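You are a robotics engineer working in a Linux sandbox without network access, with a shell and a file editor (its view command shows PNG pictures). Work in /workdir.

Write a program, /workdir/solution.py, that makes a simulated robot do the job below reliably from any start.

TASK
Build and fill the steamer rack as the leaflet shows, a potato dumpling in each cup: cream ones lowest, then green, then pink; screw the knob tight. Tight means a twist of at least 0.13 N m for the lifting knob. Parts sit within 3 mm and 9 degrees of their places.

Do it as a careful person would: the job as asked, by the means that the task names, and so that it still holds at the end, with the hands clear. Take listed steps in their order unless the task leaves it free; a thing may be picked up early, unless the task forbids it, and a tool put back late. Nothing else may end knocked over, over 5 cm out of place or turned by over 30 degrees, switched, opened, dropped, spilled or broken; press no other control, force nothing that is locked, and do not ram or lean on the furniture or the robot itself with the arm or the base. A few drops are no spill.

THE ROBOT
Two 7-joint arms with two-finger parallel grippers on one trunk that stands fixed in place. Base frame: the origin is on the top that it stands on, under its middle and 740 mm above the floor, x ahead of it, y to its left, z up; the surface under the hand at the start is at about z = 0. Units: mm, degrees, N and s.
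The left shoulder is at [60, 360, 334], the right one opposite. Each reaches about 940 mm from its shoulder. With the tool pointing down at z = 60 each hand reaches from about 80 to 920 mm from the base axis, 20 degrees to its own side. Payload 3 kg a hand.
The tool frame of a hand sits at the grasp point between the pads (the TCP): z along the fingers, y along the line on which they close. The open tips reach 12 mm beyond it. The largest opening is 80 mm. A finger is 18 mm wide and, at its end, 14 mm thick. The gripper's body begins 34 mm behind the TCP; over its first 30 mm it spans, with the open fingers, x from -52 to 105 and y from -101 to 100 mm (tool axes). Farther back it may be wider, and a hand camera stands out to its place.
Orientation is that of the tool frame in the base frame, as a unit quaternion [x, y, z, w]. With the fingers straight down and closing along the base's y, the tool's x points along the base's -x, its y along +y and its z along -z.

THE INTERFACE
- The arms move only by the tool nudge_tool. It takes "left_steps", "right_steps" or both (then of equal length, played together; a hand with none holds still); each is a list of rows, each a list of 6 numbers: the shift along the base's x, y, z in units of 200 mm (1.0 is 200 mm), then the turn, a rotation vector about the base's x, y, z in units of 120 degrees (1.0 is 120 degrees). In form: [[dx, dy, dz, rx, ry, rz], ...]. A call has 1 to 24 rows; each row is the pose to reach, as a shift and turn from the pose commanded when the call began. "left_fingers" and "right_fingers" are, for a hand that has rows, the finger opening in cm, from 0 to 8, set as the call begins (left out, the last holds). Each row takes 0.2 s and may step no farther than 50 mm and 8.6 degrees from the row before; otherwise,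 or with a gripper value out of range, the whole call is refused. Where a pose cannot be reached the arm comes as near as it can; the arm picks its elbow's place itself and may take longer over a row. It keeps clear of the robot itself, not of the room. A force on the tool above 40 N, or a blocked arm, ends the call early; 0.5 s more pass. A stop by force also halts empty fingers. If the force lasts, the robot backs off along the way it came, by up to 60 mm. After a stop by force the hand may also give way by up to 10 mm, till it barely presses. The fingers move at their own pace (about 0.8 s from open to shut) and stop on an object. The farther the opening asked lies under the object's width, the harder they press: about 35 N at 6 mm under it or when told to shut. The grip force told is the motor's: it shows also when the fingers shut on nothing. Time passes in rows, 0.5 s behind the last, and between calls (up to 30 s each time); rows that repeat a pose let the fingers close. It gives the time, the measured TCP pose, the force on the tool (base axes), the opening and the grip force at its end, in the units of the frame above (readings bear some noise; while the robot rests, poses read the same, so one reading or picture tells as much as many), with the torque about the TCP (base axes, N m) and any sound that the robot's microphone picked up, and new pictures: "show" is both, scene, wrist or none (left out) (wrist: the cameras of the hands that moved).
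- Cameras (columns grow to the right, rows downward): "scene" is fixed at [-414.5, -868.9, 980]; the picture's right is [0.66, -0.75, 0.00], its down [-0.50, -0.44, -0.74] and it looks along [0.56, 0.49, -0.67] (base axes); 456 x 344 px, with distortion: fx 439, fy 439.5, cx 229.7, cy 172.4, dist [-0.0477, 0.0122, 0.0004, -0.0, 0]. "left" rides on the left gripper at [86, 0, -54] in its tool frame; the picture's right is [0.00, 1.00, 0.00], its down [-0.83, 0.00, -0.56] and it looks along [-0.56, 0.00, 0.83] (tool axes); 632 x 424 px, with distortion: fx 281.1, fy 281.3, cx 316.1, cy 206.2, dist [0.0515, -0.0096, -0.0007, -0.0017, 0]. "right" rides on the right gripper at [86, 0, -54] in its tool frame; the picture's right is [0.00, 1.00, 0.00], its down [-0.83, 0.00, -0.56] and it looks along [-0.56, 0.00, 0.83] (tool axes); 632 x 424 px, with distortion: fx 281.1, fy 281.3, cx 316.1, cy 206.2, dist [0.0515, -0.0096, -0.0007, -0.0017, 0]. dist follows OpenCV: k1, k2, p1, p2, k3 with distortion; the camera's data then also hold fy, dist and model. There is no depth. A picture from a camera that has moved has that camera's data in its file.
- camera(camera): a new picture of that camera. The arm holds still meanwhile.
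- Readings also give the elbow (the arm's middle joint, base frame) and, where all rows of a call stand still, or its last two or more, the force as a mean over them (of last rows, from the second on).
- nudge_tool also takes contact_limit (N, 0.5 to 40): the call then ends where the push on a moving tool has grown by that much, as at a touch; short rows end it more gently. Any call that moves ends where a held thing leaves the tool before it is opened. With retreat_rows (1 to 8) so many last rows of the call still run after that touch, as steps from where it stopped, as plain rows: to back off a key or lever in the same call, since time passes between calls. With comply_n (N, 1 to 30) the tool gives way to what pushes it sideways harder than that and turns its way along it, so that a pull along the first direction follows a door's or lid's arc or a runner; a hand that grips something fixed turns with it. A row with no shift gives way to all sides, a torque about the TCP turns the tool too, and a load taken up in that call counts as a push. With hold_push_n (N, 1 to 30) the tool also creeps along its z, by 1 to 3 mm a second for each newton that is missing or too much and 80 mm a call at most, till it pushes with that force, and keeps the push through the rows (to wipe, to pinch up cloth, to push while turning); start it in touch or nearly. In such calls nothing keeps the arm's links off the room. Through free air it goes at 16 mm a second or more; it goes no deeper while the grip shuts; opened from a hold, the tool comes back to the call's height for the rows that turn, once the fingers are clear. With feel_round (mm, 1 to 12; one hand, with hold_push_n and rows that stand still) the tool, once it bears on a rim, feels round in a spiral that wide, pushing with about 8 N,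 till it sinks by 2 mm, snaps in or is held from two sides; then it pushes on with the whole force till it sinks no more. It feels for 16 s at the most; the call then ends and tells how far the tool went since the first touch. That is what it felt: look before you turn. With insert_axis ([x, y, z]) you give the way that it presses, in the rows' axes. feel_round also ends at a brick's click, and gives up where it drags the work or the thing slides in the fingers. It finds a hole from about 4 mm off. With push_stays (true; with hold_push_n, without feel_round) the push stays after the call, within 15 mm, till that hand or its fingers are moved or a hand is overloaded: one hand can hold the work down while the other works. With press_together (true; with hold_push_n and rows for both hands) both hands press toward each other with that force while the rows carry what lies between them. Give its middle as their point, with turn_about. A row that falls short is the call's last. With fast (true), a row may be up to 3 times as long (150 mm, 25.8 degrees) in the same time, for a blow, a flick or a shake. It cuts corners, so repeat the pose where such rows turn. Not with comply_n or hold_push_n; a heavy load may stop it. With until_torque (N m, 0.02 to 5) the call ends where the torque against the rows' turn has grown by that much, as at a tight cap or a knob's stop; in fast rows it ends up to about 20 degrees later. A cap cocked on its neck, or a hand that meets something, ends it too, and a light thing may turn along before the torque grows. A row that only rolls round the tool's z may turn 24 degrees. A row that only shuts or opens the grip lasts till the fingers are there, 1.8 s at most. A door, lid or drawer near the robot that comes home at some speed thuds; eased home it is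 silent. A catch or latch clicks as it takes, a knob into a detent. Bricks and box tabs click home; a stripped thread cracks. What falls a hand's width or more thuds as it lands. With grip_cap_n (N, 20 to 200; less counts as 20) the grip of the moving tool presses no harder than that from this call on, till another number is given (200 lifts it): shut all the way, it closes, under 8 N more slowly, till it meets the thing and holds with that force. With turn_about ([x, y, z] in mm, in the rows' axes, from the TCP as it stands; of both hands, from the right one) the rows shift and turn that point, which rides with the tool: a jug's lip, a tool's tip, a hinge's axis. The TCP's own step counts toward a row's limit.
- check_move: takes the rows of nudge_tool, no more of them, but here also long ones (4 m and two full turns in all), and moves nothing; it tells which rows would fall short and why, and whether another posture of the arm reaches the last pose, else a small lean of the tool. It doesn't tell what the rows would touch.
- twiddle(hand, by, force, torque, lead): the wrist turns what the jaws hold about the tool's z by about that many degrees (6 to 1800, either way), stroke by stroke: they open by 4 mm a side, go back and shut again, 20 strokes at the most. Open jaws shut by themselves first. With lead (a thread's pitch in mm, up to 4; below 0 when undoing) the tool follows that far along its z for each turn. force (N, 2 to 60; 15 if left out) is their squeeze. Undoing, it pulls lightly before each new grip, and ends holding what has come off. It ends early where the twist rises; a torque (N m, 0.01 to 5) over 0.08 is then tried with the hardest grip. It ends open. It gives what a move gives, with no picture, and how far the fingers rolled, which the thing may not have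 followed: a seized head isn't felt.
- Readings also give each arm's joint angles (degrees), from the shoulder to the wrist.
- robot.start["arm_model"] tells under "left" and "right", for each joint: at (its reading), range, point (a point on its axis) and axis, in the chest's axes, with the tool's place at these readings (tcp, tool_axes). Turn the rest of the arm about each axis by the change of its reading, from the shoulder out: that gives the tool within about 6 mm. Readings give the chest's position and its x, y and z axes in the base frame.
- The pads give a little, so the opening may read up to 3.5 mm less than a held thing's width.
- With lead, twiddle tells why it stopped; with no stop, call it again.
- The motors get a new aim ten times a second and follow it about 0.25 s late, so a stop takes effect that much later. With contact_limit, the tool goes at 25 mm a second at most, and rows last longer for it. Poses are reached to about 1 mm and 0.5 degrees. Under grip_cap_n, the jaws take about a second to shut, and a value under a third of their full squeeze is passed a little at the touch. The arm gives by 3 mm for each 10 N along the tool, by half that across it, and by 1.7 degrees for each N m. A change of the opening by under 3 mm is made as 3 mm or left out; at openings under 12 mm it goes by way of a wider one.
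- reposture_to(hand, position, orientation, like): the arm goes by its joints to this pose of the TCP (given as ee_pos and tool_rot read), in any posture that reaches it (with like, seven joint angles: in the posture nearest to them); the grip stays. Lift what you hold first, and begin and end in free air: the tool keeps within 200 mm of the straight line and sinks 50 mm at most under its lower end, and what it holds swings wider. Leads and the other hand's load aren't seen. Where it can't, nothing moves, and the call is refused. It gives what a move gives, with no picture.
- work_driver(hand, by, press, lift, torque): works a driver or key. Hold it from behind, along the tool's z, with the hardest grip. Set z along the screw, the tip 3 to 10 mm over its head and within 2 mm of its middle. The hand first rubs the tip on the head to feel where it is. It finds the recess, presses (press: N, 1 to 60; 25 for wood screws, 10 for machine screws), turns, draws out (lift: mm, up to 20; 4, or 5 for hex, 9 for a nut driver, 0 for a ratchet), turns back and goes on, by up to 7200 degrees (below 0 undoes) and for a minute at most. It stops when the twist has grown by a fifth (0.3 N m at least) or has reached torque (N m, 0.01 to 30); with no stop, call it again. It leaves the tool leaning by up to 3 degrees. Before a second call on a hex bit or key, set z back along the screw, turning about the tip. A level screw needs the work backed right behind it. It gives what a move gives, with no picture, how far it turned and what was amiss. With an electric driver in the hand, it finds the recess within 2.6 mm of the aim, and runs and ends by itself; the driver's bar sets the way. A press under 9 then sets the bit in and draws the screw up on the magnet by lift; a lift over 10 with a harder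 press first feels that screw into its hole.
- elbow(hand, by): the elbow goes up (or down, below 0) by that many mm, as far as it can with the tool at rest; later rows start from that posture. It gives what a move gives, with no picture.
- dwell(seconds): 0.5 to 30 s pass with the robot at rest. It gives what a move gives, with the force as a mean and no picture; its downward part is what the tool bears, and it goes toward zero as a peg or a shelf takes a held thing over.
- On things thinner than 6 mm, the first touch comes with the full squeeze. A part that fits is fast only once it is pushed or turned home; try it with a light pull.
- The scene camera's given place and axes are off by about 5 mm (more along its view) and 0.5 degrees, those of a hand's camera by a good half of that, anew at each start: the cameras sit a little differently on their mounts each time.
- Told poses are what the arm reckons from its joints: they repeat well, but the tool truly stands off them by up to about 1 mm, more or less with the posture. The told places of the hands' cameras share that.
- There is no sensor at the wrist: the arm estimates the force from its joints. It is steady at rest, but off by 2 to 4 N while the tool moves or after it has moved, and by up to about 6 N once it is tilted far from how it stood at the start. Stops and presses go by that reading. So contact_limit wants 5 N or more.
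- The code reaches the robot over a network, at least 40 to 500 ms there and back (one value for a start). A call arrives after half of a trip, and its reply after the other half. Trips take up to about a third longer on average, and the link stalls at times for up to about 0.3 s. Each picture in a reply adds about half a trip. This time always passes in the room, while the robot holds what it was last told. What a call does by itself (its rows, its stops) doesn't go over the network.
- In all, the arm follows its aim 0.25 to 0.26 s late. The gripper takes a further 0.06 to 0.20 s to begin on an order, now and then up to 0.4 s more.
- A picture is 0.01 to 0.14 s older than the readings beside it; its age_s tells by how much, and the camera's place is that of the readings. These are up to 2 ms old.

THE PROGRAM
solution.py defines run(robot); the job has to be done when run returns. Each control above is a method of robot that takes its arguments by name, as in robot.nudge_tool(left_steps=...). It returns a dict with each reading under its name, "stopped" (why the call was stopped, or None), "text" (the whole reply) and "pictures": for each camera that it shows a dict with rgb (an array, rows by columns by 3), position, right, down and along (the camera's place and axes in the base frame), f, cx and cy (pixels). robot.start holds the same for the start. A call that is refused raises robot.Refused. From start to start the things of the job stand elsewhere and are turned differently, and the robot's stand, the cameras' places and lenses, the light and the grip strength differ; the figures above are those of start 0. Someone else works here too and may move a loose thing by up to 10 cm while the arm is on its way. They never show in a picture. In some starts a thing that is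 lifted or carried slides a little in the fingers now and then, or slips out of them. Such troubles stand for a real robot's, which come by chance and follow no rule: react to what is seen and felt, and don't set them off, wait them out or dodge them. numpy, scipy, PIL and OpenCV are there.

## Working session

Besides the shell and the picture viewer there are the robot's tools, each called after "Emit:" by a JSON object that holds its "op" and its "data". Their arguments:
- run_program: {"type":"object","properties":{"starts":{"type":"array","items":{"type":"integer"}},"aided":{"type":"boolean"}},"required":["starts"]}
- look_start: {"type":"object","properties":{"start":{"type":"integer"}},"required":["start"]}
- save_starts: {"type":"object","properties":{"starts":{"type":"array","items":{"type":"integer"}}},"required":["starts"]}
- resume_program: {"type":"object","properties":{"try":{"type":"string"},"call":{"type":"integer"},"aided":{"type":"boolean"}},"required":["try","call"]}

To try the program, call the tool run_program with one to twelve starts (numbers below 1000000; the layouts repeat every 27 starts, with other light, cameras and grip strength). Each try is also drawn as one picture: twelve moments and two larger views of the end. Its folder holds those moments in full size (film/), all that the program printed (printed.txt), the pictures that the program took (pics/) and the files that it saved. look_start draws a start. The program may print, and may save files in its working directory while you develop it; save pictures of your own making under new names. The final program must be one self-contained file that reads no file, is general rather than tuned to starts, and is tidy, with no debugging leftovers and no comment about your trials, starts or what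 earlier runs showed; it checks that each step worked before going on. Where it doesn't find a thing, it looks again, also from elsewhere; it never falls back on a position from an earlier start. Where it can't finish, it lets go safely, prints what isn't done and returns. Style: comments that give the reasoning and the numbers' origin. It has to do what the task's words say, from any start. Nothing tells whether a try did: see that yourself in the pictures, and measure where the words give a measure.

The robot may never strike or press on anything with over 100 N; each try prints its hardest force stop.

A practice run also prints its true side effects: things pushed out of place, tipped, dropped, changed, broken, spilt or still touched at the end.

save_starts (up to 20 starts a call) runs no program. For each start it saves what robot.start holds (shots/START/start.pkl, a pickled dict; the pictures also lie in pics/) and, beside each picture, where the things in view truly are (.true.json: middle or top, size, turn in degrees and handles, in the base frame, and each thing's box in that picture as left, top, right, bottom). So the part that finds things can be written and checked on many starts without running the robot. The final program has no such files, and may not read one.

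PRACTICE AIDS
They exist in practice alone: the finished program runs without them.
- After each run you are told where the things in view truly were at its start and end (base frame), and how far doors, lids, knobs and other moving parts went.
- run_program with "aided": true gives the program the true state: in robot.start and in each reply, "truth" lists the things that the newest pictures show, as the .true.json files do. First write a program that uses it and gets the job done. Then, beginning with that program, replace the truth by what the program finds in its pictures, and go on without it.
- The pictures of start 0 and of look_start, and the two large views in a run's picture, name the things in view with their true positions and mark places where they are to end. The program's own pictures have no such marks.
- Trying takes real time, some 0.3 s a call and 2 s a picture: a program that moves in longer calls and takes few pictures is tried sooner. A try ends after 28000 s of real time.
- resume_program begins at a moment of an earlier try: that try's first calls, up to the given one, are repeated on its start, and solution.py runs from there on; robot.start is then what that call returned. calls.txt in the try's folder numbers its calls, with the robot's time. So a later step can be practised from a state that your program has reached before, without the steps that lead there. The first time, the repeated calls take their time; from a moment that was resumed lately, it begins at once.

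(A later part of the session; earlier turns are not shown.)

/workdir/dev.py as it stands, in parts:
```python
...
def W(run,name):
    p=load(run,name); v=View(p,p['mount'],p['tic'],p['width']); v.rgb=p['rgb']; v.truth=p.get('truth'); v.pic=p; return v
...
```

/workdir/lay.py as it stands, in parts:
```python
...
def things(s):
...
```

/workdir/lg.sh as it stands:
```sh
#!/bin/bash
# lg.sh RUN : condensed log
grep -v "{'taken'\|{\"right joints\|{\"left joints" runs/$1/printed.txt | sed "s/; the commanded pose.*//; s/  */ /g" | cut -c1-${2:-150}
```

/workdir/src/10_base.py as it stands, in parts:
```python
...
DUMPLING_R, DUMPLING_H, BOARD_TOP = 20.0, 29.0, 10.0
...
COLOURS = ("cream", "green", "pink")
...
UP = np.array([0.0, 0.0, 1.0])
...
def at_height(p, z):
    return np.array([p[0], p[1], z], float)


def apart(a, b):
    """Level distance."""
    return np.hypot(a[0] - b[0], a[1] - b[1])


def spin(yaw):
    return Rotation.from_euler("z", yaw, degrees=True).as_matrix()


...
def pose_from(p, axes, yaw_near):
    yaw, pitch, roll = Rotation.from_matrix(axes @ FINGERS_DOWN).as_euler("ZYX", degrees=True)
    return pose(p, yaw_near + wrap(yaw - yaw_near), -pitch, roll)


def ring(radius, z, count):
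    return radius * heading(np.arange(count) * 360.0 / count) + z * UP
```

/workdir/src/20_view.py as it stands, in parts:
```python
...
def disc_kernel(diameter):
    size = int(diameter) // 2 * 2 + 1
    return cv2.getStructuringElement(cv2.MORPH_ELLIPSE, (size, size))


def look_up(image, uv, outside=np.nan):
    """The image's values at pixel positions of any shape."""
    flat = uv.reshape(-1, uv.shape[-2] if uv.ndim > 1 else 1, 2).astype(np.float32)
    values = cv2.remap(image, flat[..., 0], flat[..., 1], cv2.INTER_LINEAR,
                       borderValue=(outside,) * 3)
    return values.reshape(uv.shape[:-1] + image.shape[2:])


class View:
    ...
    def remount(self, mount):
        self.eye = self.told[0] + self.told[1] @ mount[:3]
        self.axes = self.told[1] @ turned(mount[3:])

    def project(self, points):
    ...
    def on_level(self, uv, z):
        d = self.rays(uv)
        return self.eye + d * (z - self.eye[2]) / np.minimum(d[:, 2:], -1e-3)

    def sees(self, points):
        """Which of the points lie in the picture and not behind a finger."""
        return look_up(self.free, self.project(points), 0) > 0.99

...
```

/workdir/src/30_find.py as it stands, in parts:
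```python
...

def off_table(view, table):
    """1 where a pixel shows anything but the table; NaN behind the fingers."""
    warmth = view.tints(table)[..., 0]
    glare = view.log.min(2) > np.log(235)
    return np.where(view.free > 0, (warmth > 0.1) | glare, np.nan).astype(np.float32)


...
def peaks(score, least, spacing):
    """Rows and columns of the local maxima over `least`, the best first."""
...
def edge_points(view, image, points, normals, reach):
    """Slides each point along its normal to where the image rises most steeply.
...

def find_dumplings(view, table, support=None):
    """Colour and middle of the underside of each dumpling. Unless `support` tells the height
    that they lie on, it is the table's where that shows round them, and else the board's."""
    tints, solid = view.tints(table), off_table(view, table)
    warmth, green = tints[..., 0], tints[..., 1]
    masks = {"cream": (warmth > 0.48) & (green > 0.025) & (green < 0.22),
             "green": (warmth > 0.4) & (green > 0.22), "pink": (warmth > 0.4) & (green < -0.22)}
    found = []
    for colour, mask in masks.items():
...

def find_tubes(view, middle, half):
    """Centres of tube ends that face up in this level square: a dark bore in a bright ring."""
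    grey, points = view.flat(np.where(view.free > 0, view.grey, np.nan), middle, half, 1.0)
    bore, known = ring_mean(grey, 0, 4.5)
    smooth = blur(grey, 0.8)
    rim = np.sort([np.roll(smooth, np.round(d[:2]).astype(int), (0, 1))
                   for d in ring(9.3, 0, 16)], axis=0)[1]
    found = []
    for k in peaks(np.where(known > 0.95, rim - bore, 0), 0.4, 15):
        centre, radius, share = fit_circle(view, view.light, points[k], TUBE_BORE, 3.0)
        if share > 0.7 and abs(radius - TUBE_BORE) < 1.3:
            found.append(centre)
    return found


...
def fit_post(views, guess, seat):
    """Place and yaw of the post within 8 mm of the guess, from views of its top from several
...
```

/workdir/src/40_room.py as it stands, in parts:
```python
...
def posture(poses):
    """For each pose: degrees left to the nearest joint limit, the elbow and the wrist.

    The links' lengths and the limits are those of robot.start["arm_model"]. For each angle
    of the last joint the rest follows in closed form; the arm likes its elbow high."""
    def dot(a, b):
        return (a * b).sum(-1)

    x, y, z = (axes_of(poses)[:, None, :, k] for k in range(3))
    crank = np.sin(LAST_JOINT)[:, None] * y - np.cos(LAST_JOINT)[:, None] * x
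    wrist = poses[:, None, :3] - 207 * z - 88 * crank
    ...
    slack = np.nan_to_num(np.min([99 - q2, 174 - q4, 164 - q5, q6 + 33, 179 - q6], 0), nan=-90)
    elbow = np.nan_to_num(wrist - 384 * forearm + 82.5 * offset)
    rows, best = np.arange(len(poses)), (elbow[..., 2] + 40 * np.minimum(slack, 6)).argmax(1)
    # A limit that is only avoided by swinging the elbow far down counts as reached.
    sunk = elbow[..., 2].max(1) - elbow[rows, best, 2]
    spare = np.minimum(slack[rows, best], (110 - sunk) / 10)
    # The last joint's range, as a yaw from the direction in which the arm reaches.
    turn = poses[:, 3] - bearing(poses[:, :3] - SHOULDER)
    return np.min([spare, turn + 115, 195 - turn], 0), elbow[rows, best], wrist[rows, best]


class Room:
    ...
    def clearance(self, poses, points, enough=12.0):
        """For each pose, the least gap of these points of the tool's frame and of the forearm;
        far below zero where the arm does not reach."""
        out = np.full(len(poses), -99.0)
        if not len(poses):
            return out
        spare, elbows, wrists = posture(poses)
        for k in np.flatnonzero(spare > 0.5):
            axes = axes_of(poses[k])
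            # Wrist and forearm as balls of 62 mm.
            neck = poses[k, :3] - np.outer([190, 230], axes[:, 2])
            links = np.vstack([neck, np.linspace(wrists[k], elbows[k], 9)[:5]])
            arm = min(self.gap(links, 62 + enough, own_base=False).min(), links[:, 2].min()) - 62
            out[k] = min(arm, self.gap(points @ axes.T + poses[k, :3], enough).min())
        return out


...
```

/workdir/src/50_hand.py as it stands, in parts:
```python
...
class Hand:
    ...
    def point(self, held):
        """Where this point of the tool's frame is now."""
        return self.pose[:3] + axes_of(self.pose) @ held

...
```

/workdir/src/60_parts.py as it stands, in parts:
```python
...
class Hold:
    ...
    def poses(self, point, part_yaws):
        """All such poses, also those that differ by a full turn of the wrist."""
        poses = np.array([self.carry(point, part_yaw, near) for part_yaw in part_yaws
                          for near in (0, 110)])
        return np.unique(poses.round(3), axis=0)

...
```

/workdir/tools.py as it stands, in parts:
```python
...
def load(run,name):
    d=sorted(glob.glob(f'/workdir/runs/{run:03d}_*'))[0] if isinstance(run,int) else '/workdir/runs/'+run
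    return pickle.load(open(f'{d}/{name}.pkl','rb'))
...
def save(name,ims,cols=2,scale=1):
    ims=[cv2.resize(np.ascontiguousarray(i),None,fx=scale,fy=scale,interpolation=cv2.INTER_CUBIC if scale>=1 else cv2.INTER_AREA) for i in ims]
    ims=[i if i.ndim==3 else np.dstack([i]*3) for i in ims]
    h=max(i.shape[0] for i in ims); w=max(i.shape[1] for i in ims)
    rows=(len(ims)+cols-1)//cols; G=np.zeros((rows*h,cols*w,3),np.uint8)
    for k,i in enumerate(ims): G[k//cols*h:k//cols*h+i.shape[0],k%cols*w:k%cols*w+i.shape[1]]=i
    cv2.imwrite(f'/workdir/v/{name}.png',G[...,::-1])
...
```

```bash
cd /workdir; cat > t10.py <<'E'
from dev import *
run='022_start29'
table=pickle.load(open('runs/%s/state01.pkl'%run,'rb'))['table']
fs=sorted(glob.glob('runs/%s/[0-9][0-9][0-9].pkl' % run))
for f in fs[20:125]:
    v=W(run,os.path.basename(f)[:-4])
    for t in v.truth:
        c=np.array(t['centre'],float)
        if 'dumpling' in t['name'] and np.linalg.norm(c-v.tcp)<20:
            F=[at for _,at in find_dumplings(v,table,c[2]-14.5) if apart(at,c)<10]
            q=pose_from(v.tcp,v.tool_axes,0)
            print(f[-7:-4],t['name'][:5],q[2:5].round(0),'true in tool',(v.tool_axes.T@(c-v.tcp)).round(1),'tilt',t['tilt'],'seen-true',F and (F[0]-c)[:2].round(1), F and (spin(q[3]).T@(F[0]-c))[:2].round(1))
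E
python t10.py
```

```text
031 plain [ 68. -35. -25.] true in tool [-1.1  0.1  9.6] tilt 0 seen-true [ 0.5 -0.9] [ 0.9 -0.4]
032 plain [226.  25. -25.] true in tool [-2.4  0.5  9.4] tilt 0 seen-true [ 1.5 -0.9] [ 0.9 -1.5]
033 plain [ 64.  25. -25.] true in tool [-1.4  0.3  8.7] tilt 0 seen-true [ 1.  -1.1] [ 0.4 -1.4]
036 plain [ 68. -35. -25.] true in tool [-3.1  0.4  7.9] tilt 0 seen-true [-0.  -0.3] [ 0.2 -0.3]
037 plain [225. -75. -25.] true in tool [-3.3 -1.1  8.9] tilt 1 seen-true [ 0.3 -1.8] [ 1.8 -0.2]
038 plain [ 64. -75. -25.] true in tool [-2.5 -1.   8.6] tilt 0 seen-true [ 0.9 -1.4] [1.6 0.5]
041 plain [ 68. -35. -25.] true in tool [-2.2 -0.7  8.2] tilt 0 seen-true [2.2 1.6] [0.9 2.5]
042 plain [225. 115. -25.] true in tool [-4.5 -0.6  8.2] tilt 0 seen-true [0.3 0.3] [ 0.2 -0.4]
043 plain [ 65. 115. -25.] true in tool [-3.6 -0.4  8. ] tilt 0 seen-true [0.5 0.1] [-0.1 -0.5]
046 plain [ 69. -40. -35.] true in tool [-2.3 -0.   9. ] tilt 0 seen-true [ 1.  -1.6] [ 1.8 -0.5]
047 plain [225.  15. -35.] true in tool [-2.9  0.7  8.8] tilt 0 seen-true [ 1.1 -1. ] [ 0.8 -1.3]
048 plain [ 65.  15. -35.] true in tool [-2.5  0.5  9.2] tilt 0 seen-true [ 1.5 -0.9] [ 1.2 -1.3]
067 spina [ 68. -35. -25.] true in tool [-1.9 -0.4  8.3] tilt 0 seen-true [ 0.8 -1.2] [ 1.4 -0.5]
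068 spina [225.  15. -25.] true in tool [-2.8  0.7  7.9] tilt 0 seen-true [ 0.9 -1.2] [ 0.5 -1.4]
069 spina [111.  15. -25.] true in tool [-2.6  0.4  8.7] tilt 0 seen-true [ 1.6 -1.1] [ 1.3 -1.5]
072 spina [ 69. -35. -25.] true in tool [-2.2 -0.5  8.7] tilt 0 seen-true [ 0.7 -0.9] [ 1.1 -0.4]
073 spina [225. -70. -25.] true in tool [-2.1 -0.9  9.5] tilt 0 seen-true [ 0.7 -2.1] [ 2.2 -0. ]
074 spina [111. -70. -25.] true in tool [-2.1 -0.4  8.6] tilt 0 seen-true [-0.3 -1.7] [ 1.5 -0.9]
077 spina [ 69.  40. -25.] true in tool [-4.7  0.4  8.9] tilt 1 seen-true [ 1.1 -0.8] [ 0.3 -1.3]
078 spina [226. 120. -25.] true in tool [-4.9 -0.1  8.3] tilt 0 seen-true [0.6 0.2] [-0.1 -0.6]
079 spina [111. 120. -25.] true in tool [-4.9 -0.8  8.5] tilt 1 seen-true [-0.3 -0. ] [0.1 0.3]
082 spina [ 69. -20. -35.] true in tool [-4.  -0.4  9.3] tilt 0 seen-true [ 1.  -0.9] [ 1.3 -0.5]
083 spina [225.  65. -35.] true in tool [-5.1  0.4  8.7] tilt 0 seen-true [ 0.8 -0.6] [-0.2 -1. ]
084 spina [111.  65. -35.] true in tool [-4.2  0.6  8.1] tilt 0 seen-true [ 1.2 -0.5] [ 0.  -1.3]
106 beet  [ 69. -35. -25.] true in tool [-2.5  0.1  9.4] tilt 1 seen-true [ 1.  -1.8] [ 1.8 -0.9]
107 beet  [226.  10. -25.] true in tool [-3.4  0.5  8.7] tilt 0 seen-true [ 0.9 -1.4] [ 0.6 -1.5]
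108 beet  [156.  10. -25.] true in tool [-2.9  0.3  9.2] tilt 0 seen-true [ 1.6 -1.1] [ 1.4 -1.4]
111 beet  [ 68.  10. -25.] true in tool [-4.   0.6  8.1] tilt 0 seen-true [ 1.2 -1.4] [ 1.  -1.6]
112 beet  [225.  65. -25.] true in tool [-4.5  0.5  7.4] tilt 0 seen-true [ 1.1 -0.6] [-0.1 -1.2]
113 beet  [156.  65. -25.] true in tool [-4.2  0.4  7. ] tilt 0 seen-true [ 0.8 -0.6] [-0.2 -1. ]
121 beet  [ 69. -15. -45.] true in tool [-5.3 -0.2  8.7] tilt 0 seen-true [ 0.6 -0.8] [ 0.8 -0.7]
122 beet  [225. -70. -45.] true in tool [-4.2 -0.9  8.9] tilt 0 seen-true [ 0.4 -1.4] [ 1.5 -0.1]
123 beet  [157. -70. -45.] true in tool [-4.7 -0.8  8.4] tilt 1 seen-true [ 0.3 -0.9] [ 0.9 -0. ]
```

```bash
cd /workdir; cp src/30_find.py /tmp/30_old.py; python - <<'E'
s=open('src/30_find.py').read()
i=s.index('def find_dumplings('); j=s.index('def find_tubes(')
new='''def colour_masks(tints):
    warmth, green = tints[..., 0], tints[..., 1]
    return {"cream": (warmth > 0.48) & (green > 0.025) & (green < 0.22),
            "green": (warmth > 0.4) & (green > 0.22), "pink": (warmth > 0.4) & (green < -0.22)}


def find_dumplings(view, table, support=None):
    """Colour and middle of the underside of each dumpling. Unless `support` tells the height
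    that they lie on, it is the table's where that shows round them, and else the board's."""
    tints, solid, found = view.tints(table), off_table(view, table), []
    for colour, mask in colour_masks(tints).items():
        mask = cv2.morphologyEx((mask & (view.free > 0)).astype(np.uint8), cv2.MORPH_OPEN,
                                disc_kernel(7))
        depth = cv2.distanceTransform(mask, cv2.DIST_L2, 5)
        for row, column in peaks(depth, 5, 10):
            z = support
            if z is None:
                around = [column, row] + ring(1.45 * depth[row, column], 0, 36)[:, :2]
                z = 0.0 if np.sum(look_up(solid, around) < 0.5) > 14 else BOARD_TOP
            guess = view.on_level([column, row], z + DUMPLING_H / 2)[0]
            radius = depth[row, column] * np.linalg.norm(guess - view.eye) / view.K[0, 0]
            if 10 < radius < 30 and all(apart(guess, other) > 15 for _, other in found):
                middle = fit_dumpling(view, tints, guess, colour)
                if middle is not None and all(apart(middle, other) > 15 for _, other in found):
                    found.append((colour, at_height(middle, z)))
    return found


def fit_dumpling(view, tints, guess, colour):
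    """The middle of a dumpling of this colour near the guess and at its height, or None.
    Stretched in z it is a ball, which the rays through its outline touch."""
    stretch, middle = np.array([1, 1, 2 * DUMPLING_R / DUMPLING_H]), guess

    def misses(x, rays):
        to_middle = (at_height(x, guess[2]) - view.eye) * stretch
        return np.linalg.norm(np.cross(rays, to_middle), axis=1) - x[2]

    for reach in (9.0, 5.0, 3.5):
        core = np.median(look_up(tints, view.project(middle + ring(7, 0, 12)), 0), axis=0)
        # Neither shade nor a neighbour's reflection has quite the colour of its core.
        unlike = cv2.magnitude(tints[..., 0] - float(core[0]), 3 * (tints[..., 1] - float(core[1])))
        across = np.linalg.svd([(middle - view.eye) * stretch])[2][1:]
        normals = ring(1, 0, 48)[:, :2] @ across / stretch
        outline, _ = edge_points(view, unlike, middle + (DUMPLING_R - 0.5) * normals, normals, reach)
        if len(outline) < 10 or not colour_masks(core)[colour]:
            return None
        rays = (outline - view.eye) * stretch
        fit = least_squares(misses, [*middle[:2], DUMPLING_R], loss="cauchy", f_scale=reach / 7,
                            args=[rays / np.linalg.norm(rays, axis=1, keepdims=True)])
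        middle = at_height(fit.x, guess[2])
    is_round = np.sum(abs(fit.fun) < 1.3) > max(0.6 * len(outline), 13)
    return middle if is_round and 0.8 < fit.x[2] / DUMPLING_R < 1.15 else None


'''
open('src/30_find.py','w').write(s[:i]+new+s[j:])
E
cat > t10.py <<'E'
from dev import *
import time,dev
old={**dev.__dict__}; exec(open('/tmp/30_old.py').read(),old)
run='022_start29'
table=pickle.load(open('runs/%s/state01.pkl'%run,'rb'))['table']
fs=sorted(glob.glob('runs/%s/[0-9][0-9][0-9].pkl' % run))
for f in fs[20:125]:
    v=W(run,os.path.basename(f)[:-4])
    for t in v.truth:
        c=np.array(t['centre'],float)
        if 'dumpling' in t['name'] and np.linalg.norm(c-v.tcp)<20:
            F=[at for _,at in old['find_dumplings'](v,table,c[2]-14.5) if apart(at,c)<10]
            G=fit_dumpling(v,v.tints(table),c+[3,-2,0],{'p':'cream','s':'green','b':'pink'}[t['name'][0]])
            q=pose_from(v.tcp,v.tool_axes,0)
            print(f[-7:-4],t['name'][:5],q[2:5].round(0),'old',F and (F[0]-c)[:2].round(1),'new',G is not None and ((G-c)[:2].round(1), (v.tool_axes.T@(G-v.tcp)).round(1)))
for r,n in (('028_start30','082'),('028_start38','053'),('028_start38','062')):
    v=W(r,n); table=pickle.load(open('runs/%s/state01.pkl'%r,'rb'))['table']
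    G=fit_dumpling(v,v.tints(table),v.tcp+v.tool_axes@[-3,0,8],'cream'); print(G is not None and v.tool_axes.T@(G-v.tcp))
E
python t10.py
```

```text
031 plain [ 68. -35. -25.] old [ 0.5 -0.9] new (array([ 1. , -1.6]), array([-2.6, -0.6,  8.8]))
032 plain [226.  25. -25.] old [ 1.5 -0.9] new (array([ 1.1, -0.8]), array([-3. , -0.7,  9.1]))
033 plain [ 64.  25. -25.] old [ 1.  -1.1] new (array([ 0.9, -0.6]), array([-1.9, -0.7,  8.4]))
036 plain [ 68. -35. -25.] old [-0.  -0.3] new (array([ 0.1, -1.1]), array([-3.7, -0.5,  7.6]))
037 plain [225. -75. -25.] old [ 0.3 -1.8] new (array([ 0.4, -1.7]), array([-4.8, -1.1,  8.1]))
038 plain [ 64. -75. -25.] old [ 0.9 -1.4] new (array([ 0.3, -1.9]), array([-4.2, -1.1,  7.8]))
041 plain [ 68. -35. -25.] old [2.2 1.6] new (array([ 1.4, -0.5]), array([-3.5, -0.4,  7.6]))
042 plain [225. 115. -25.] old [0.3 0.3] new (array([ 0.2, -0.1]), array([-4.4, -0.7,  8.3]))
043 plain [ 65. 115. -25.] old [0.5 0.1] new (array([0.2, 0.2]), array([-3.7, -0.7,  7.9]))
046 plain [ 69. -40. -35.] old [ 1.  -1.6] new (array([ 0.9, -1.4]), array([-3.6, -0.5,  8.2]))
047 plain [225.  15. -35.] old [ 1.1 -1. ] new (array([ 1.2, -1.2]), array([-3.6, -0.7,  8.3]))
048 plain [ 65.  15. -35.] old [ 1.5 -0.9] new (array([ 1.7, -1.1]), array([-3.7, -1. ,  8.4]))
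067 spina [ 68. -35. -25.] old [ 0.8 -1.2] new (array([ 0.9, -1.1]), array([-3.1, -0.8,  7.7]))
068 spina [225.  15. -25.] old [ 0.9 -1.2] new (array([ 0.9, -1.2]), array([-3.3, -0.7,  7.7]))
069 spina [111.  15. -25.] old [ 1.6 -1.1] new (array([ 1.5, -0.9]), array([-3.7, -0.8,  8.2]))
072 spina [ 69. -35. -25.] old [ 0.7 -0.9] new (array([ 0.8, -0.9]), array([-3.3, -0.8,  8.2]))
073 spina [225. -70. -25.] old [ 0.7 -2.1] new (array([ 0.9, -2.1]), array([-4.2, -0.7,  8.5]))
074 spina [111. -70. -25.] old [-0.3 -1.7] new (array([-0.4, -1.9]), array([-3.7, -1.4,  7.9]))
077 spina [ 69.  40. -25.] old [ 1.1 -0.8] new (array([ 1.1, -0.7]), array([-5.1, -0.8,  8.7]))
078 spina [226. 120. -25.] old [0.6 0.2] new (array([0.4, 0.2]), array([-4.9, -0.6,  8.3]))
079 spina [111. 120. -25.] old [-0.3 -0. ] new (array([-0.6, -0.1]), array([-5.1, -0.2,  8.4]))
082 spina [ 69. -20. -35.] old [ 1.  -0.9] new (array([ 1.2, -0.9]), array([-5.2, -0.8,  8.5]))
083 spina [225.  65. -35.] old [ 0.8 -0.6] new (array([ 1. , -0.3]), array([-5.2, -0.7,  8.6]))
084 spina [111.  65. -35.] old [ 1.2 -0.5] new (array([ 1.2, -0.2]), array([-4.5, -0.6,  7.9]))
106 beet  [ 69. -35. -25.] old [ 1.  -1.8] new (array([ 1. , -1.7]), array([-4.1, -0.8,  8.6]))
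107 beet  [226.  10. -25.] old [ 0.9 -1.4] new (array([ 0.9, -1.2]), array([-4.1, -0.8,  8.4]))
108 beet  [156.  10. -25.] old [ 1.6 -1.1] new (array([ 1.7, -1. ]), array([-4.3, -1. ,  8.6]))
111 beet  [ 68.  10. -25.] old [ 1.2 -1.4] new (array([ 1.3, -1.3]), array([-5. , -1. ,  7.6]))
112 beet  [225.  65. -25.] old [ 1.1 -0.6] new (array([ 1.2, -0.5]), array([-4.6, -0.8,  7.4]))
113 beet  [156.  65. -25.] old [ 0.8 -0.6] new (array([ 0.9, -0.5]), array([-4.2, -0.6,  7. ]))
121 beet  [ 69. -15. -45.] old [ 0.6 -0.8] new (array([ 0.7, -0.7]), array([-5.9, -0.7,  8.1]))
122 beet  [225. -70. -45.] old [ 0.4 -1.4] new (array([ 0.6, -1.5]), array([-5.4, -0.8,  7.7]))
123 beet  [157. -70. -45.] old [ 0.3 -0.9] new (array([ 0.4, -0.9]), array([-5.3, -0.7,  7.7]))
[-3.84  0.08  7.61]
[-3.87  1.28  7.26]
[-4.81  1.42  7.16]
```

```bash
cd /workdir; cat > t10.py <<'E'
from dev import *
import time,dev
from lay import things
old={**dev.__dict__}; exec(open('/tmp/30_old.py').read(),old)
for run in ('022_start29','028_start30','028_start37','028_start38','028_start53'):
    table=pickle.load(open('runs/%s/state01.pkl'%run,'rb'))['table']
    T=[t for t in things(int(run.split('start')[1])%27)[0] if t.at[2]>0]
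    mount=W(run,'010').pic['mount']
    for n in ('001','002','003','007'):
        v=W(run,n); v.remount(mount); s=run+' '+n
        for nm,f in (('old',old['find_dumplings']),('new',find_dumplings)):
            t=time.time(); F=f(v,table); t=time.time()-t
            e=[min((apart(at,d.at),d.kind==c,at[2]) for d in T) for c,at in F]
            good=[x[0] for x in e if x[0]<8 and x[1] and x[2]==10]
            s+=' | %s %d ok max %.1f bad %s %.2fs'%(nm,len(good),max(good,default=0),[(c,at.round(0)) for (c,at),x in zip(F,e) if not(x[0]<8 and x[1] and x[2]==10) and at[0]<560],t)
        print(s, 'in view',sum(v.sees(d.at[None]+14*UP)[0] for d in T))
E
python t10.py
```

```text
022_start29 001 | old 11 ok max 1.6 bad [('pink', array([ 291., -405.,   10.]))] 0.12s | new 11 ok max 1.8 bad [('cream', array([ 149., -847.,   10.])), ('cream', array([ 323., -853.,   10.])), ('pink', array([ 291., -405.,   10.]))] 0.32s in view 11
022_start29 002 | old 8 ok max 2.4 bad [('pink', array([ 291., -405.,   10.]))] 0.09s | new 8 ok max 2.9 bad [('pink', array([ 290., -406.,   10.]))] 0.17s in view 8
022_start29 003 | old 0 ok max 0.0 bad [] 0.03s | new 0 ok max 0.0 bad [('cream', array([379., 532.,  10.])), ('cream', array([536., 559.,  10.])), ('cream', array([465., 558.,  10.])), ('cream', array([364., 579.,  10.])), ('cream', array([167., 483.,  10.]))] 0.68s in view 0
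022_start29 007 | old 0 ok max 0.0 bad [] 0.02s | new 0 ok max 0.0 bad [] 0.03s in view 0
028_start30 001 | old 11 ok max 1.7 bad [('pink', array([ 261., -388.,   10.]))] 0.12s | new 11 ok max 1.9 bad [('pink', array([ 261., -388.,   10.]))] 0.29s in view 11
028_start30 002 | old 8 ok max 2.9 bad [('cream', array([ 392., -553.,   10.])), ('pink', array([ 260., -388.,   10.]))] 0.11s | new 8 ok max 3.5 bad [('pink', array([ 260., -388.,   10.]))] 0.18s in view 8
028_start30 003 | old 0 ok max 0.0 bad [] 0.05s | new 0 ok max 0.0 bad [('cream', array([505., 491.,  10.])), ('cream', array([324., 576.,  10.])), ('cream', array([116., 604.,  10.])), ('cream', array([301., 591.,  10.]))] 0.70s in view 0
028_start30 007 | old 0 ok max 0.0 bad [] 0.06s | new 0 ok max 0.0 bad [] 0.03s in view 0
028_start37 001 | old 11 ok max 2.2 bad [('cream', array([ 151., -849.,   10.])), ('pink', array([ 274., -393.,   10.]))] 0.13s | new 11 ok max 1.5 bad [('cream', array([ 151., -847.,   10.])), ('pink', array([ 274., -393.,   10.]))] 0.30s in view 11
028_start37 002 | old 8 ok max 2.5 bad [('pink', array([ 273., -393.,   10.]))] 0.11s | new 7 ok max 1.9 bad [('pink', array([ 273., -393.,   10.]))] 0.17s in view 8
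028_start37 003 | old 0 ok max 0.0 bad [] 0.06s | new 0 ok max 0.0 bad [('cream', array([281., 535.,  10.])), ('cream', array([330., 588.,  10.])), ('cream', array([503., 488.,  10.])), ('cream', array([528., 497.,  10.])), ('cream', array([325., 452.,  10.])), ('cream', array([388., 590.,  10.])), ('cream', array([373., 575.,  10.])), ('cream', array([206., 513.,  10.])), ('cream', array([243., 456.,  10.])), ('cream', array([508., 569.,  10.]))] 2.06s in view 0
028_start37 007 | old 0 ok max 0.0 bad [] 0.03s | new 0 ok max 0.0 bad [] 0.03s in view 0
028_start38 001 | old 11 ok max 2.6 bad [('pink', array([ 309., -411.,   10.]))] 0.15s | new 11 ok max 2.7 bad [('cream', array([ 373., -849.,   10.])), ('cream', array([ 387., -841.,   10.])), ('pink', array([ 309., -411.,   10.]))] 0.25s in view 11
028_start38 002 | old 8 ok max 3.4 bad [('pink', array([ 310., -411.,   10.]))] 0.11s | new 7 ok max 2.8 bad [('pink', array([ 310., -412.,   10.]))] 0.15s in view 8
028_start38 003 | old 0 ok max 0.0 bad [] 0.02s | new 0 ok max 0.0 bad [('cream', array([505., 491.,  10.])), ('cream', array([112., 590.,  10.])), ('cream', array([470., 476.,  10.])), ('cream', array([469., 554.,  10.]))] 1.80s in view 0
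028_start38 007 | old 0 ok max 0.0 bad [] 0.05s | new 0 ok max 0.0 bad [] 0.03s in view 0
028_start53 001 | old 11 ok max 2.2 bad [('pink', array([ 268., -365.,   10.]))] 0.11s | new 11 ok max 2.6 bad [('pink', array([ 267., -364.,   10.]))] 0.27s in view 11
028_start53 002 | old 9 ok max 2.6 bad [('pink', array([ 267., -365.,   10.]))] 0.11s | new 8 ok max 3.7 bad [('pink', array([ 267., -365.,   10.]))] 0.18s in view 10
028_start53 003 | old 0 ok max 0.0 bad [] 0.11s | new 0 ok max 0.0 bad [('cream', array([340., 454.,  10.])), ('cream', array([293., 455.,  10.])), ('cream', array([317., 456.,  10.])), ('cream', array([251., 454.,  10.])), ('cream', array([475., 538.,  10.])), ('cream', array([560., 486.,  10.])), ('cream', array([140., 562.,  10.])), ('cream', array([135., 576.,  10.])), ('cream', array([522., 579.,  10.])), ('cream', array([450., 549.,  10.])), ('cream', array([499., 574.,  10.]))] 1.61s in view 0
028_start53 007 | old 0 ok max 0.0 bad [] 0.05s | new 0 ok max 0.0 bad [] 0.05s in view 0
```

```bash
cd /workdir; python - <<'E'
s=open('src/30_find.py').read()
s=s.replace('''    is_round = np.sum(abs(fit.fun) < 1.3) > max(0.6 * len(outline), 13)
    return middle if is_round and 0.8 < fit.x[2] / DUMPLING_R < 1.15 else None
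''','''    beyond = look_up(unlike, view.project(middle + 1.2 * (outline - middle)))
    is_round = np.sum((abs(fit.fun) < 1.3) & (beyond > 0.17)) > max(0.55 * len(outline), 11)
    return middle if is_round and 0.8 < fit.x[2] / DUMPLING_R < 1.15 else None
''')
s=s.replace('''            if 10 < radius < 30 and all(apart(guess, other) > 15 for _, other in found):
''','''            if (10 < radius < 30 and on_table(guess)
                    and all(apart(guess, other) > 15 for _, other in found)):
''')
s=s.replace('''def off_table(view, table):''','''def on_table(point):
    """Whether this lies ahead of the robot's bases and between the side walls."""
    return 60 < point[0] < 720 and -780 < point[1] < 420


def not_table(view, table):''').replace('off_table(','not_table(')
open('src/30_find.py','w').write(s)
E
grep -n off_table src/*; python t10.py | cut -c1-250; cat > t11.py <<'E'
from dev import *
import time,dev
old={**dev.__dict__}; exec(open('/tmp/30_old.py').read(),old)
# held, hovering and placed dumplings: every picture whose camera is near one
for run in sys.argv[1:]:
    table=pickle.load(open('runs/%s/state01.pkl'%run,'rb'))['table']
    miss=extra=both=0; D=[]
    for f in sorted(glob.glob('runs/%s/[0-9][0-9][0-9].pkl' % run))[9:]:
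        v=W(run,os.path.basename(f)[:-4])
        if 33<v.pic['width']<38 and np.linalg.norm(v.tints(table)[325,312])>0.5 and v.tints(table)[325,312,0]>0.5:
            g=v.tcp+v.tool_axes@[-3.5,0,8]; r=[fit_dumpling(v,v.tints(table),g,c) for c in COLOURS]; r=[x for x in r if x is not None]
            if len(r)!=1: print(run,f[-7:-4],'held?',r)
            else: D.append(v.tool_axes.T@(r[0]-v.tcp))
        elif v.eye[2]<330:
            z=10 if v.tcp[1]<-330 else None
            if z is None: continue
            A=old['find_dumplings'](v,table,z); B=find_dumplings(v,table,z)
            for c,a in A:
                if apart(a,v.tcp)<60:
                    if any(apart(a,b)<4 for _,b in B): both+=1
                    else: print(run,f[-7:-4],'missed',c,a)
    print(run,'both',both,'held',len(D),np.mean(D,0),np.std(D,0))
E
python t11.py 028_start30 028_start38 028_start53
```

```text
022_start29 001 | old 11 ok max 1.6 bad [('pink', array([ 291., -405.,   10.]))] 0.13s | new 11 ok max 1.8 bad [('pink', array([ 291., -405.,   10.]))] 0.19s in view 11
022_start29 002 | old 8 ok max 2.4 bad [('pink', array([ 291., -405.,   10.]))] 0.09s | new 8 ok max 2.9 bad [('pink', array([ 290., -406.,   10.]))] 0.21s in view 8
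022_start29 003 | old 0 ok max 0.0 bad [] 0.03s | new 0 ok max 0.0 bad [] 0.10s in view 0
022_start29 007 | old 0 ok max 0.0 bad [] 0.03s | new 0 ok max 0.0 bad [] 0.03s in view 0
028_start30 001 | old 11 ok max 1.7 bad [('pink', array([ 261., -388.,   10.]))] 0.12s | new 11 ok max 1.9 bad [('pink', array([ 261., -388.,   10.]))] 0.19s in view 11
028_start30 002 | old 8 ok max 2.9 bad [('cream', array([ 392., -553.,   10.])), ('pink', array([ 260., -388.,   10.]))] 0.11s | new 8 ok max 3.5 bad [('pink', array([ 260., -388.,   10.]))] 0.16s in view 8
028_start30 003 | old 0 ok max 0.0 bad [] 0.06s | new 0 ok max 0.0 bad [] 0.05s in view 0
028_start30 007 | old 0 ok max 0.0 bad [] 0.05s | new 0 ok max 0.0 bad [] 0.04s in view 0
028_start37 001 | old 11 ok max 2.2 bad [('cream', array([ 151., -849.,   10.])), ('pink', array([ 274., -393.,   10.]))] 0.14s | new 11 ok max 1.5 bad [('pink', array([ 274., -393.,   10.]))] 0.17s in view 11
028_start37 002 | old 8 ok max 2.5 bad [('pink', array([ 273., -393.,   10.]))] 0.11s | new 7 ok max 1.9 bad [('pink', array([ 273., -393.,   10.]))] 0.17s in view 8
028_start37 003 | old 0 ok max 0.0 bad [] 0.06s | new 0 ok max 0.0 bad [] 0.09s in view 0
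028_start37 007 | old 0 ok max 0.0 bad [] 0.03s | new 0 ok max 0.0 bad [] 0.03s in view 0
028_start38 001 | old 11 ok max 2.6 bad [('pink', array([ 309., -411.,   10.]))] 0.13s | new 11 ok max 2.7 bad [('pink', array([ 309., -411.,   10.]))] 0.19s in view 11
028_start38 002 | old 8 ok max 3.4 bad [('pink', array([ 310., -411.,   10.]))] 0.11s | new 7 ok max 2.8 bad [('pink', array([ 310., -412.,   10.]))] 0.16s in view 8
028_start38 003 | old 0 ok max 0.0 bad [] 0.02s | new 0 ok max 0.0 bad [] 0.07s in view 0
028_start38 007 | old 0 ok max 0.0 bad [] 0.05s | new 0 ok max 0.0 bad [] 0.03s in view 0
028_start53 001 | old 11 ok max 2.2 bad [('pink', array([ 268., -365.,   10.]))] 0.12s | new 11 ok max 2.6 bad [('pink', array([ 267., -364.,   10.]))] 0.18s in view 11
028_start53 002 | old 9 ok max 2.6 bad [('pink', array([ 267., -365.,   10.]))] 0.11s | new 8 ok max 3.7 bad [('pink', array([ 267., -365.,   10.]))] 0.16s in view 10
028_start53 003 | old 0 ok max 0.0 bad [] 0.12s | new 0 ok max 0.0 bad [] 0.07s in view 0
028_start53 007 | old 0 ok max 0.0 bad [] 0.06s | new 0 ok max 0.0 bad [] 0.07s in view 0
028_start30 both 16 held 28 [-4.14  0.58  7.69] [0.38 0.28 0.19]
028_start38 both 9 held 14 [-4.75  1.31  7.37] [0.3  0.28 0.18]
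028_start53 both 12 held 36 [-4.34 -0.38  7.47] [0.52 0.26 0.36]
```

```bash
cd /workdir
./lg.sh 028_start30 190 | grep -v "rings\|stud\|wiggled\|margins\|in hand\|cup " | awk '/call 5[3-9][0-9] /{p=1} p{print}' | head -40; sed -n '583,590p' runs/028_start30/calls.txt | cut -c1-300
```

```text
# 24 green call 530 pic 133 t 951.3 cpu 98
 plan 3 [ 330.1 -365.96 10. ] [ 329.67 -365.53 33.06 -45. -25. 0. ] [ 361.23 -248.74 110.18 -70. -25. 0. ]
 seen green [ 330.25 -365.89 10. ] [0.15 0.07 0. ] 0.0
 ! 537 nudge_tool 965.8 {'stopped': 'stopped in row 3 (right hand): the held thing left the tool
 grip [ 329.82 -365.46 33.06 -45. -25. 0. ] [ 0.18 -0.34 0.44] 31.0 13.4
Looking again: the fingers missed the green dumpling
# 25 green call 537 pic 134 t 965.8 cpu 101
 post [-0.31 0.18 0. ] -0.63
# 26 green call 560 pic 141 t 1000.7 cpu 105
 plan 3 [ 301.95 -517.48 10. ] [ 301.38 -517.28 33.06 -20. -25. 0. ] [ 360.43 -248.39 110.18 -70. -25. 0. ]
 seen green [ 303.17 -517.43 10. ] [1.22 0.06 0. ] 0.0
 ! 568 nudge_tool 1019.8 {'stopped': 'stopped in row 3 (right hand): the held thing left the tool
 grip [ 302.6 -517.22 33.06 -20. -25. 0. ] [0.6 0.42 0.14] 35.5 3.7
 rack [ 1.58 -0.21 0. ]
# 27 green call 582 pic 146 t 1041.2 cpu 109
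 plan 2 [ 329.79 -366.17 10. ] [ 329.4 -366.64 33.06 50. -25. 0. ] [ 332.85 -188.62 110.18 120. -25. 0. ]
 ! 586 nudge_tool 1051.3 {'stopped': 'stopped in row 10 (right hand): the arm was blocked (forearm on something outside)
Looking again: a move was cut short: stopped in row 10 (right hand): the arm was blocked (forearm on something outside)
# 28 green call 586 pic 146 t 1051.3 cpu 110
 post [-0.05 -0.06 0. ] 0.19
# 29 green call 607 pic 153 t 1082.0 cpu 115
 plan 2 [ 329.82 -366.34 10. ] [ 329.62 -365.77 33.06 -70. -25. 0. ] [ 332.74 -188.82 110.18 120. -25. 0. ]
 seen green [ 330.05 -366.31 10. ] [0.23 0.02 0. ] 0.0
 ! 614 nudge_tool 1098.1 {'stopped': 'stopped in row 3 (right hand): the held thing left the tool
 grip [ 329.85 -365.74 33.06 -70. -25. 0. ] [-0.05 0.24 -0.06] 34.6 2.8
Looking again: there is no clear way
# 30 green call 632 pic 155 t 1100.1 cpu 117
 post [0.02 0.18 0. ] -0.37
# 31 green call 658 pic 162 t 1149.7 cpu 121
 plan 2 [ 329.7 -365.71 10. ] [ 329.4 -366.07 32.39 50. -15. 0. ] [ 332.76 -188.26 109.42 115. -15. 0. ]
 seen green [ 329.52 -365.22 10. ] [-0.18 0.49 0. ] 0.0
 grip [ 329.22 -365.59 32.39 50. -15. 0. ] [-0.02 0.09 0.01] 35.2 4.1
 rack [-0.13 -0.14 0. ]
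# 32 tray call 682 pic 168 t 1191.3 cpu 123
 post [0.04 0.05 0. ] 0.08
 seen tray [241.05 206.27 -0.06] [-1.3 -0.43 -0.06] 1.98
 grip [244.05 206.37 22. 1.98 -45. 0. ] [-0.25 0.63 0.4 ] 24.4 21.8
 lowest [ 379.29 -203.7 137.83 25.46 -44.79 -0.06] 0
 lowered None [ 1.02 -0.54 116.38] [-0.9 -1.2 -1.2]
 seated [ 0.64 -0.21 -0.01] 0.17 0.09
583 1044.7 s nudge_tool
584 1045.2 s check_move
585 1048.6 s nudge_tool
586 1051.3 s nudge_tool
587 1051.8 s check_move
588 1055.4 s nudge_tool
589 1055.9 s camera
590 1056.5 s check_move
```

```bash
cd /workdir; ls runs/028_start30/film | head -30; python - <<'E'
from PIL import Image
import glob
fs=sorted(glob.glob('runs/028_start30/film/*.png'))
print(Image.open(fs[0]).size, Image.open(fs[-1]).size)
ims=[Image.open(f).convert('RGB').resize((640,480)) for f in fs[2:8]]
o=Image.new('RGB',(1920,960))
for k,i in enumerate(ims): o.paste(i,(640*(k%3),480*(k//3)))
o.save('v/a.png')
E
```

```text
00_0s.png
01_52s.png
02_87s.png
03_149s.png
04_217s.png
05_341s.png
06_481s.png
07_696s.png
08_814s.png
09_1006s.png
10_1175s.png
11_1423s.png
(640, 400) (640, 400)
```

View /workdir/v/a.png

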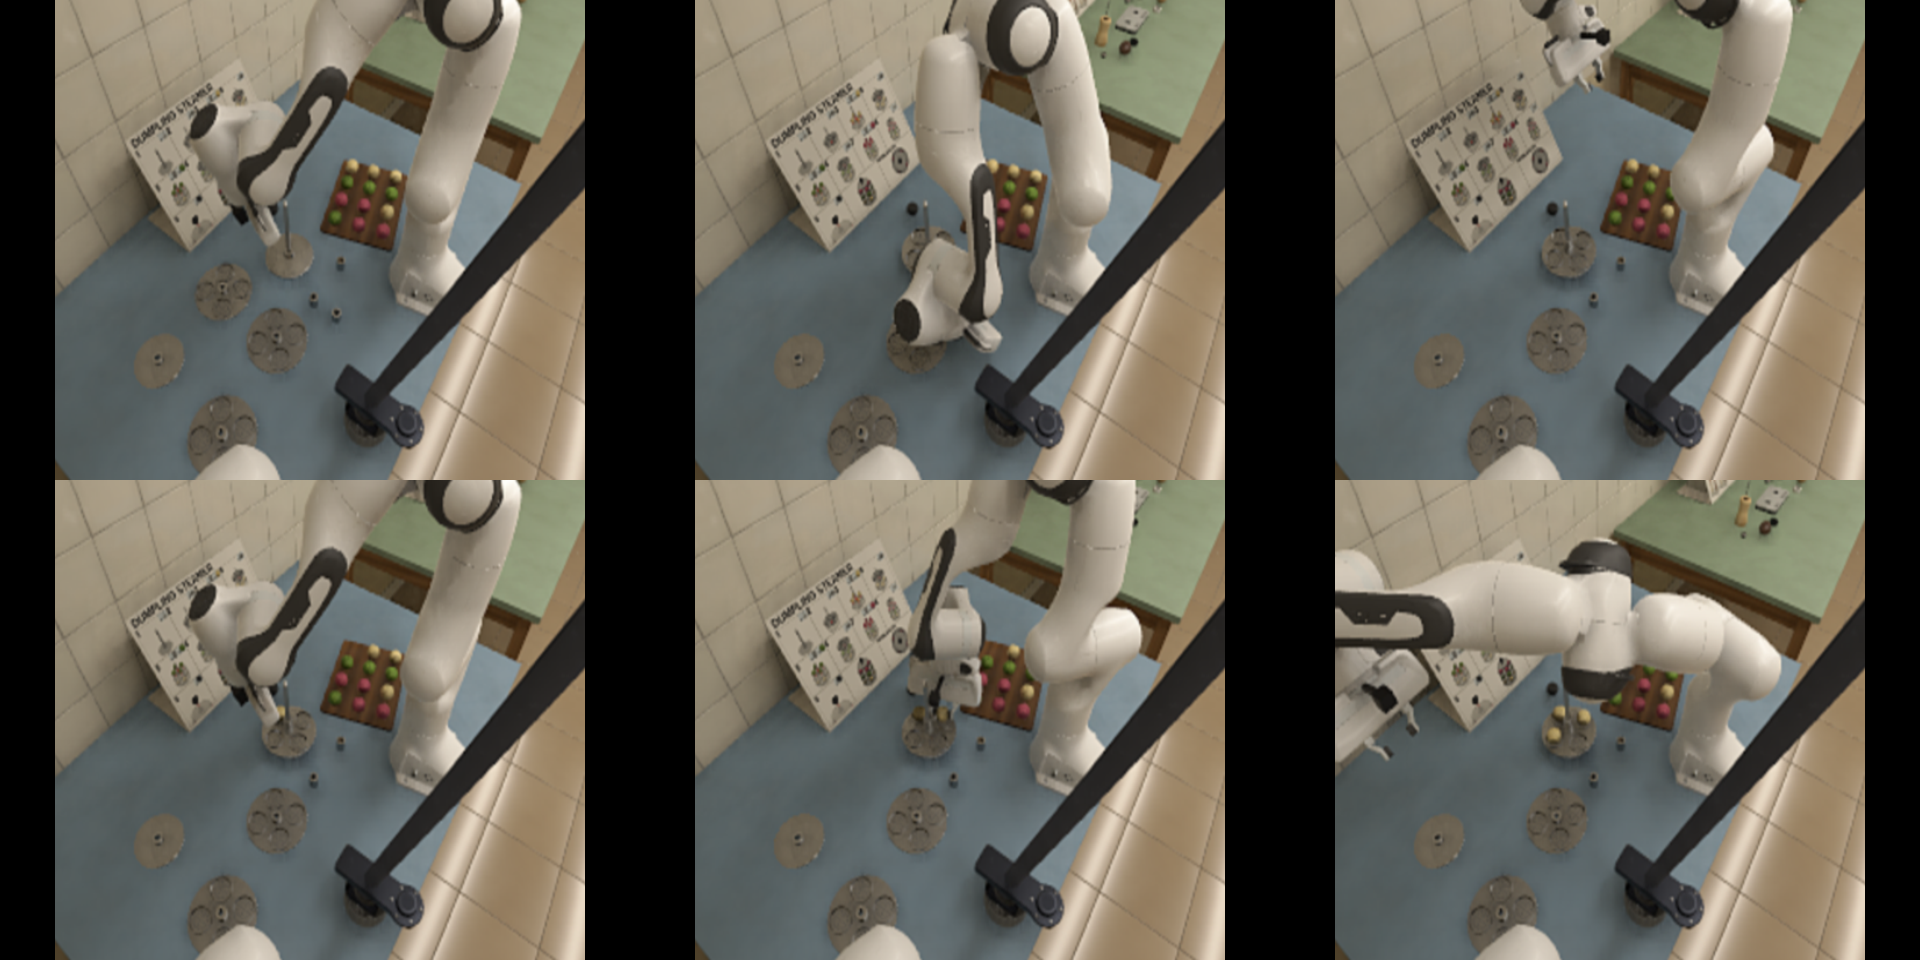

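```bash
cd /workdir; python - <<'E'
s=open('src/40_room.py').read()
s=s.replace('''    """For each pose: degrees left to the nearest joint limit, the elbow and the wrist.
''','''    """For each pose: degrees left to the nearest joint limit, the elbow, the wrist, and the
    wrist's axis towards the forearm's side piece.
''')
s=s.replace('''    return np.min([spare, turn + 115, 195 - turn], 0), elbow[rows, best], wrist[rows, best]
''','''    return (np.min([spare, turn + 115, 195 - turn], 0), elbow[rows, best], wrist[rows, best],
            np.cross(crank, z)[rows, best])
''')
s=s.replace('''        spare, elbows, wrists = posture(poses)
''','''        spare, elbows, wrists, sides = posture(poses)
''')
s=s.replace('''            # Wrist and forearm as balls of 62 mm.
            neck = poses[k, :3] - np.outer([190, 230], axes[:, 2])
            links = np.vstack([neck, np.linspace(wrists[k], elbows[k], 9)[:5]])
''','''            # Wrist and forearm as balls of 62 mm; the side piece stands out to 130 mm.
            neck = poses[k, :3] - np.outer([190, 230], axes[:, 2])
            forearm = np.linspace(wrists[k], elbows[k], 9)[:5]
            links = np.vstack([neck, forearm, forearm + 35 * sides[k], forearm + 70 * sides[k]])
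''')
open('src/40_room.py','w').write(s)
E
cat > t10.py <<'E'
from dev import *
post=np.array([377,-204.3,189])
for q in ([329.4,-366.64,65,50,-25,0],[329.4,-366.64,90,50,-25,0],[329.4,-366.64,110,50,-25,0],[329.4,-366.07,32.39,50,-15,0],[329.67,-365.53,33.06,-45,-25,0]):
    sp,e,w,s=posture(np.array([q],float)); e,w,s=e[0],w[0],s[0]
    f=np.linspace(w,e,9)[:5]
    print(q,sp,'wrist',w,'side',s,'d',[np.linalg.norm(f+k*s-post,axis=1).min().round(0) for k in (0,35,70,85)], 'local',[(post-w)@s,(post-w)@((e-w)/np.linalg.norm(e-w))])
E
python t10.py
```

```text
[329.4, -366.64, 65, 50, -25, 0] [8.76] wrist [ 317.77 -342.76  288.36] side [-0.58  0.81 -0.12] d [np.float64(180.0), np.float64(166.0), np.float64(158.0), np.float64(157.0)] local [np.float64(89.52193512537946), np.float64(-118.22826843601509)]
[329.4, -366.64, 90, 50, -25, 0] [7.69] wrist [ 314.4  -337.69  312.55] side [-0.52  0.84 -0.14] d [np.float64(192.0), np.float64(177.0), np.float64(168.0), np.float64(166.0)] local [np.float64(97.5151943314094), np.float64(-143.2664594398007)]
[329.4, -366.64, 110, 50, -25, 0] [7.09] wrist [ 311.38 -332.43  331.58] side [-0.46  0.87 -0.17] d [np.float64(203.0), np.float64(187.0), np.float64(177.0), np.float64(174.0)] local [np.float64(105.55902146985409), np.float64(-159.47238563029373)]
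[329.4, -366.07, 32.39, 50, -15, 0] [6.57] wrist [ 296.38 -376.96  254.62] side [-0.62  0.78 -0.05] d [np.float64(202.0), np.float64(189.0), np.float64(182.0), np.float64(181.0)] local [np.float64(88.64891123531156), np.float64(-78.66451578682556)]
[329.67, -365.53, 33.06, -45, -25, 0] [11.] wrist [ 323.43 -385.16  257.04] side [0.56 0.82 0.09] d [np.float64(201.0), np.float64(171.0), np.float64(144.0), np.float64(134.0)] local [np.float64(173.12975934819775), np.float64(-82.26984503428598)]
```

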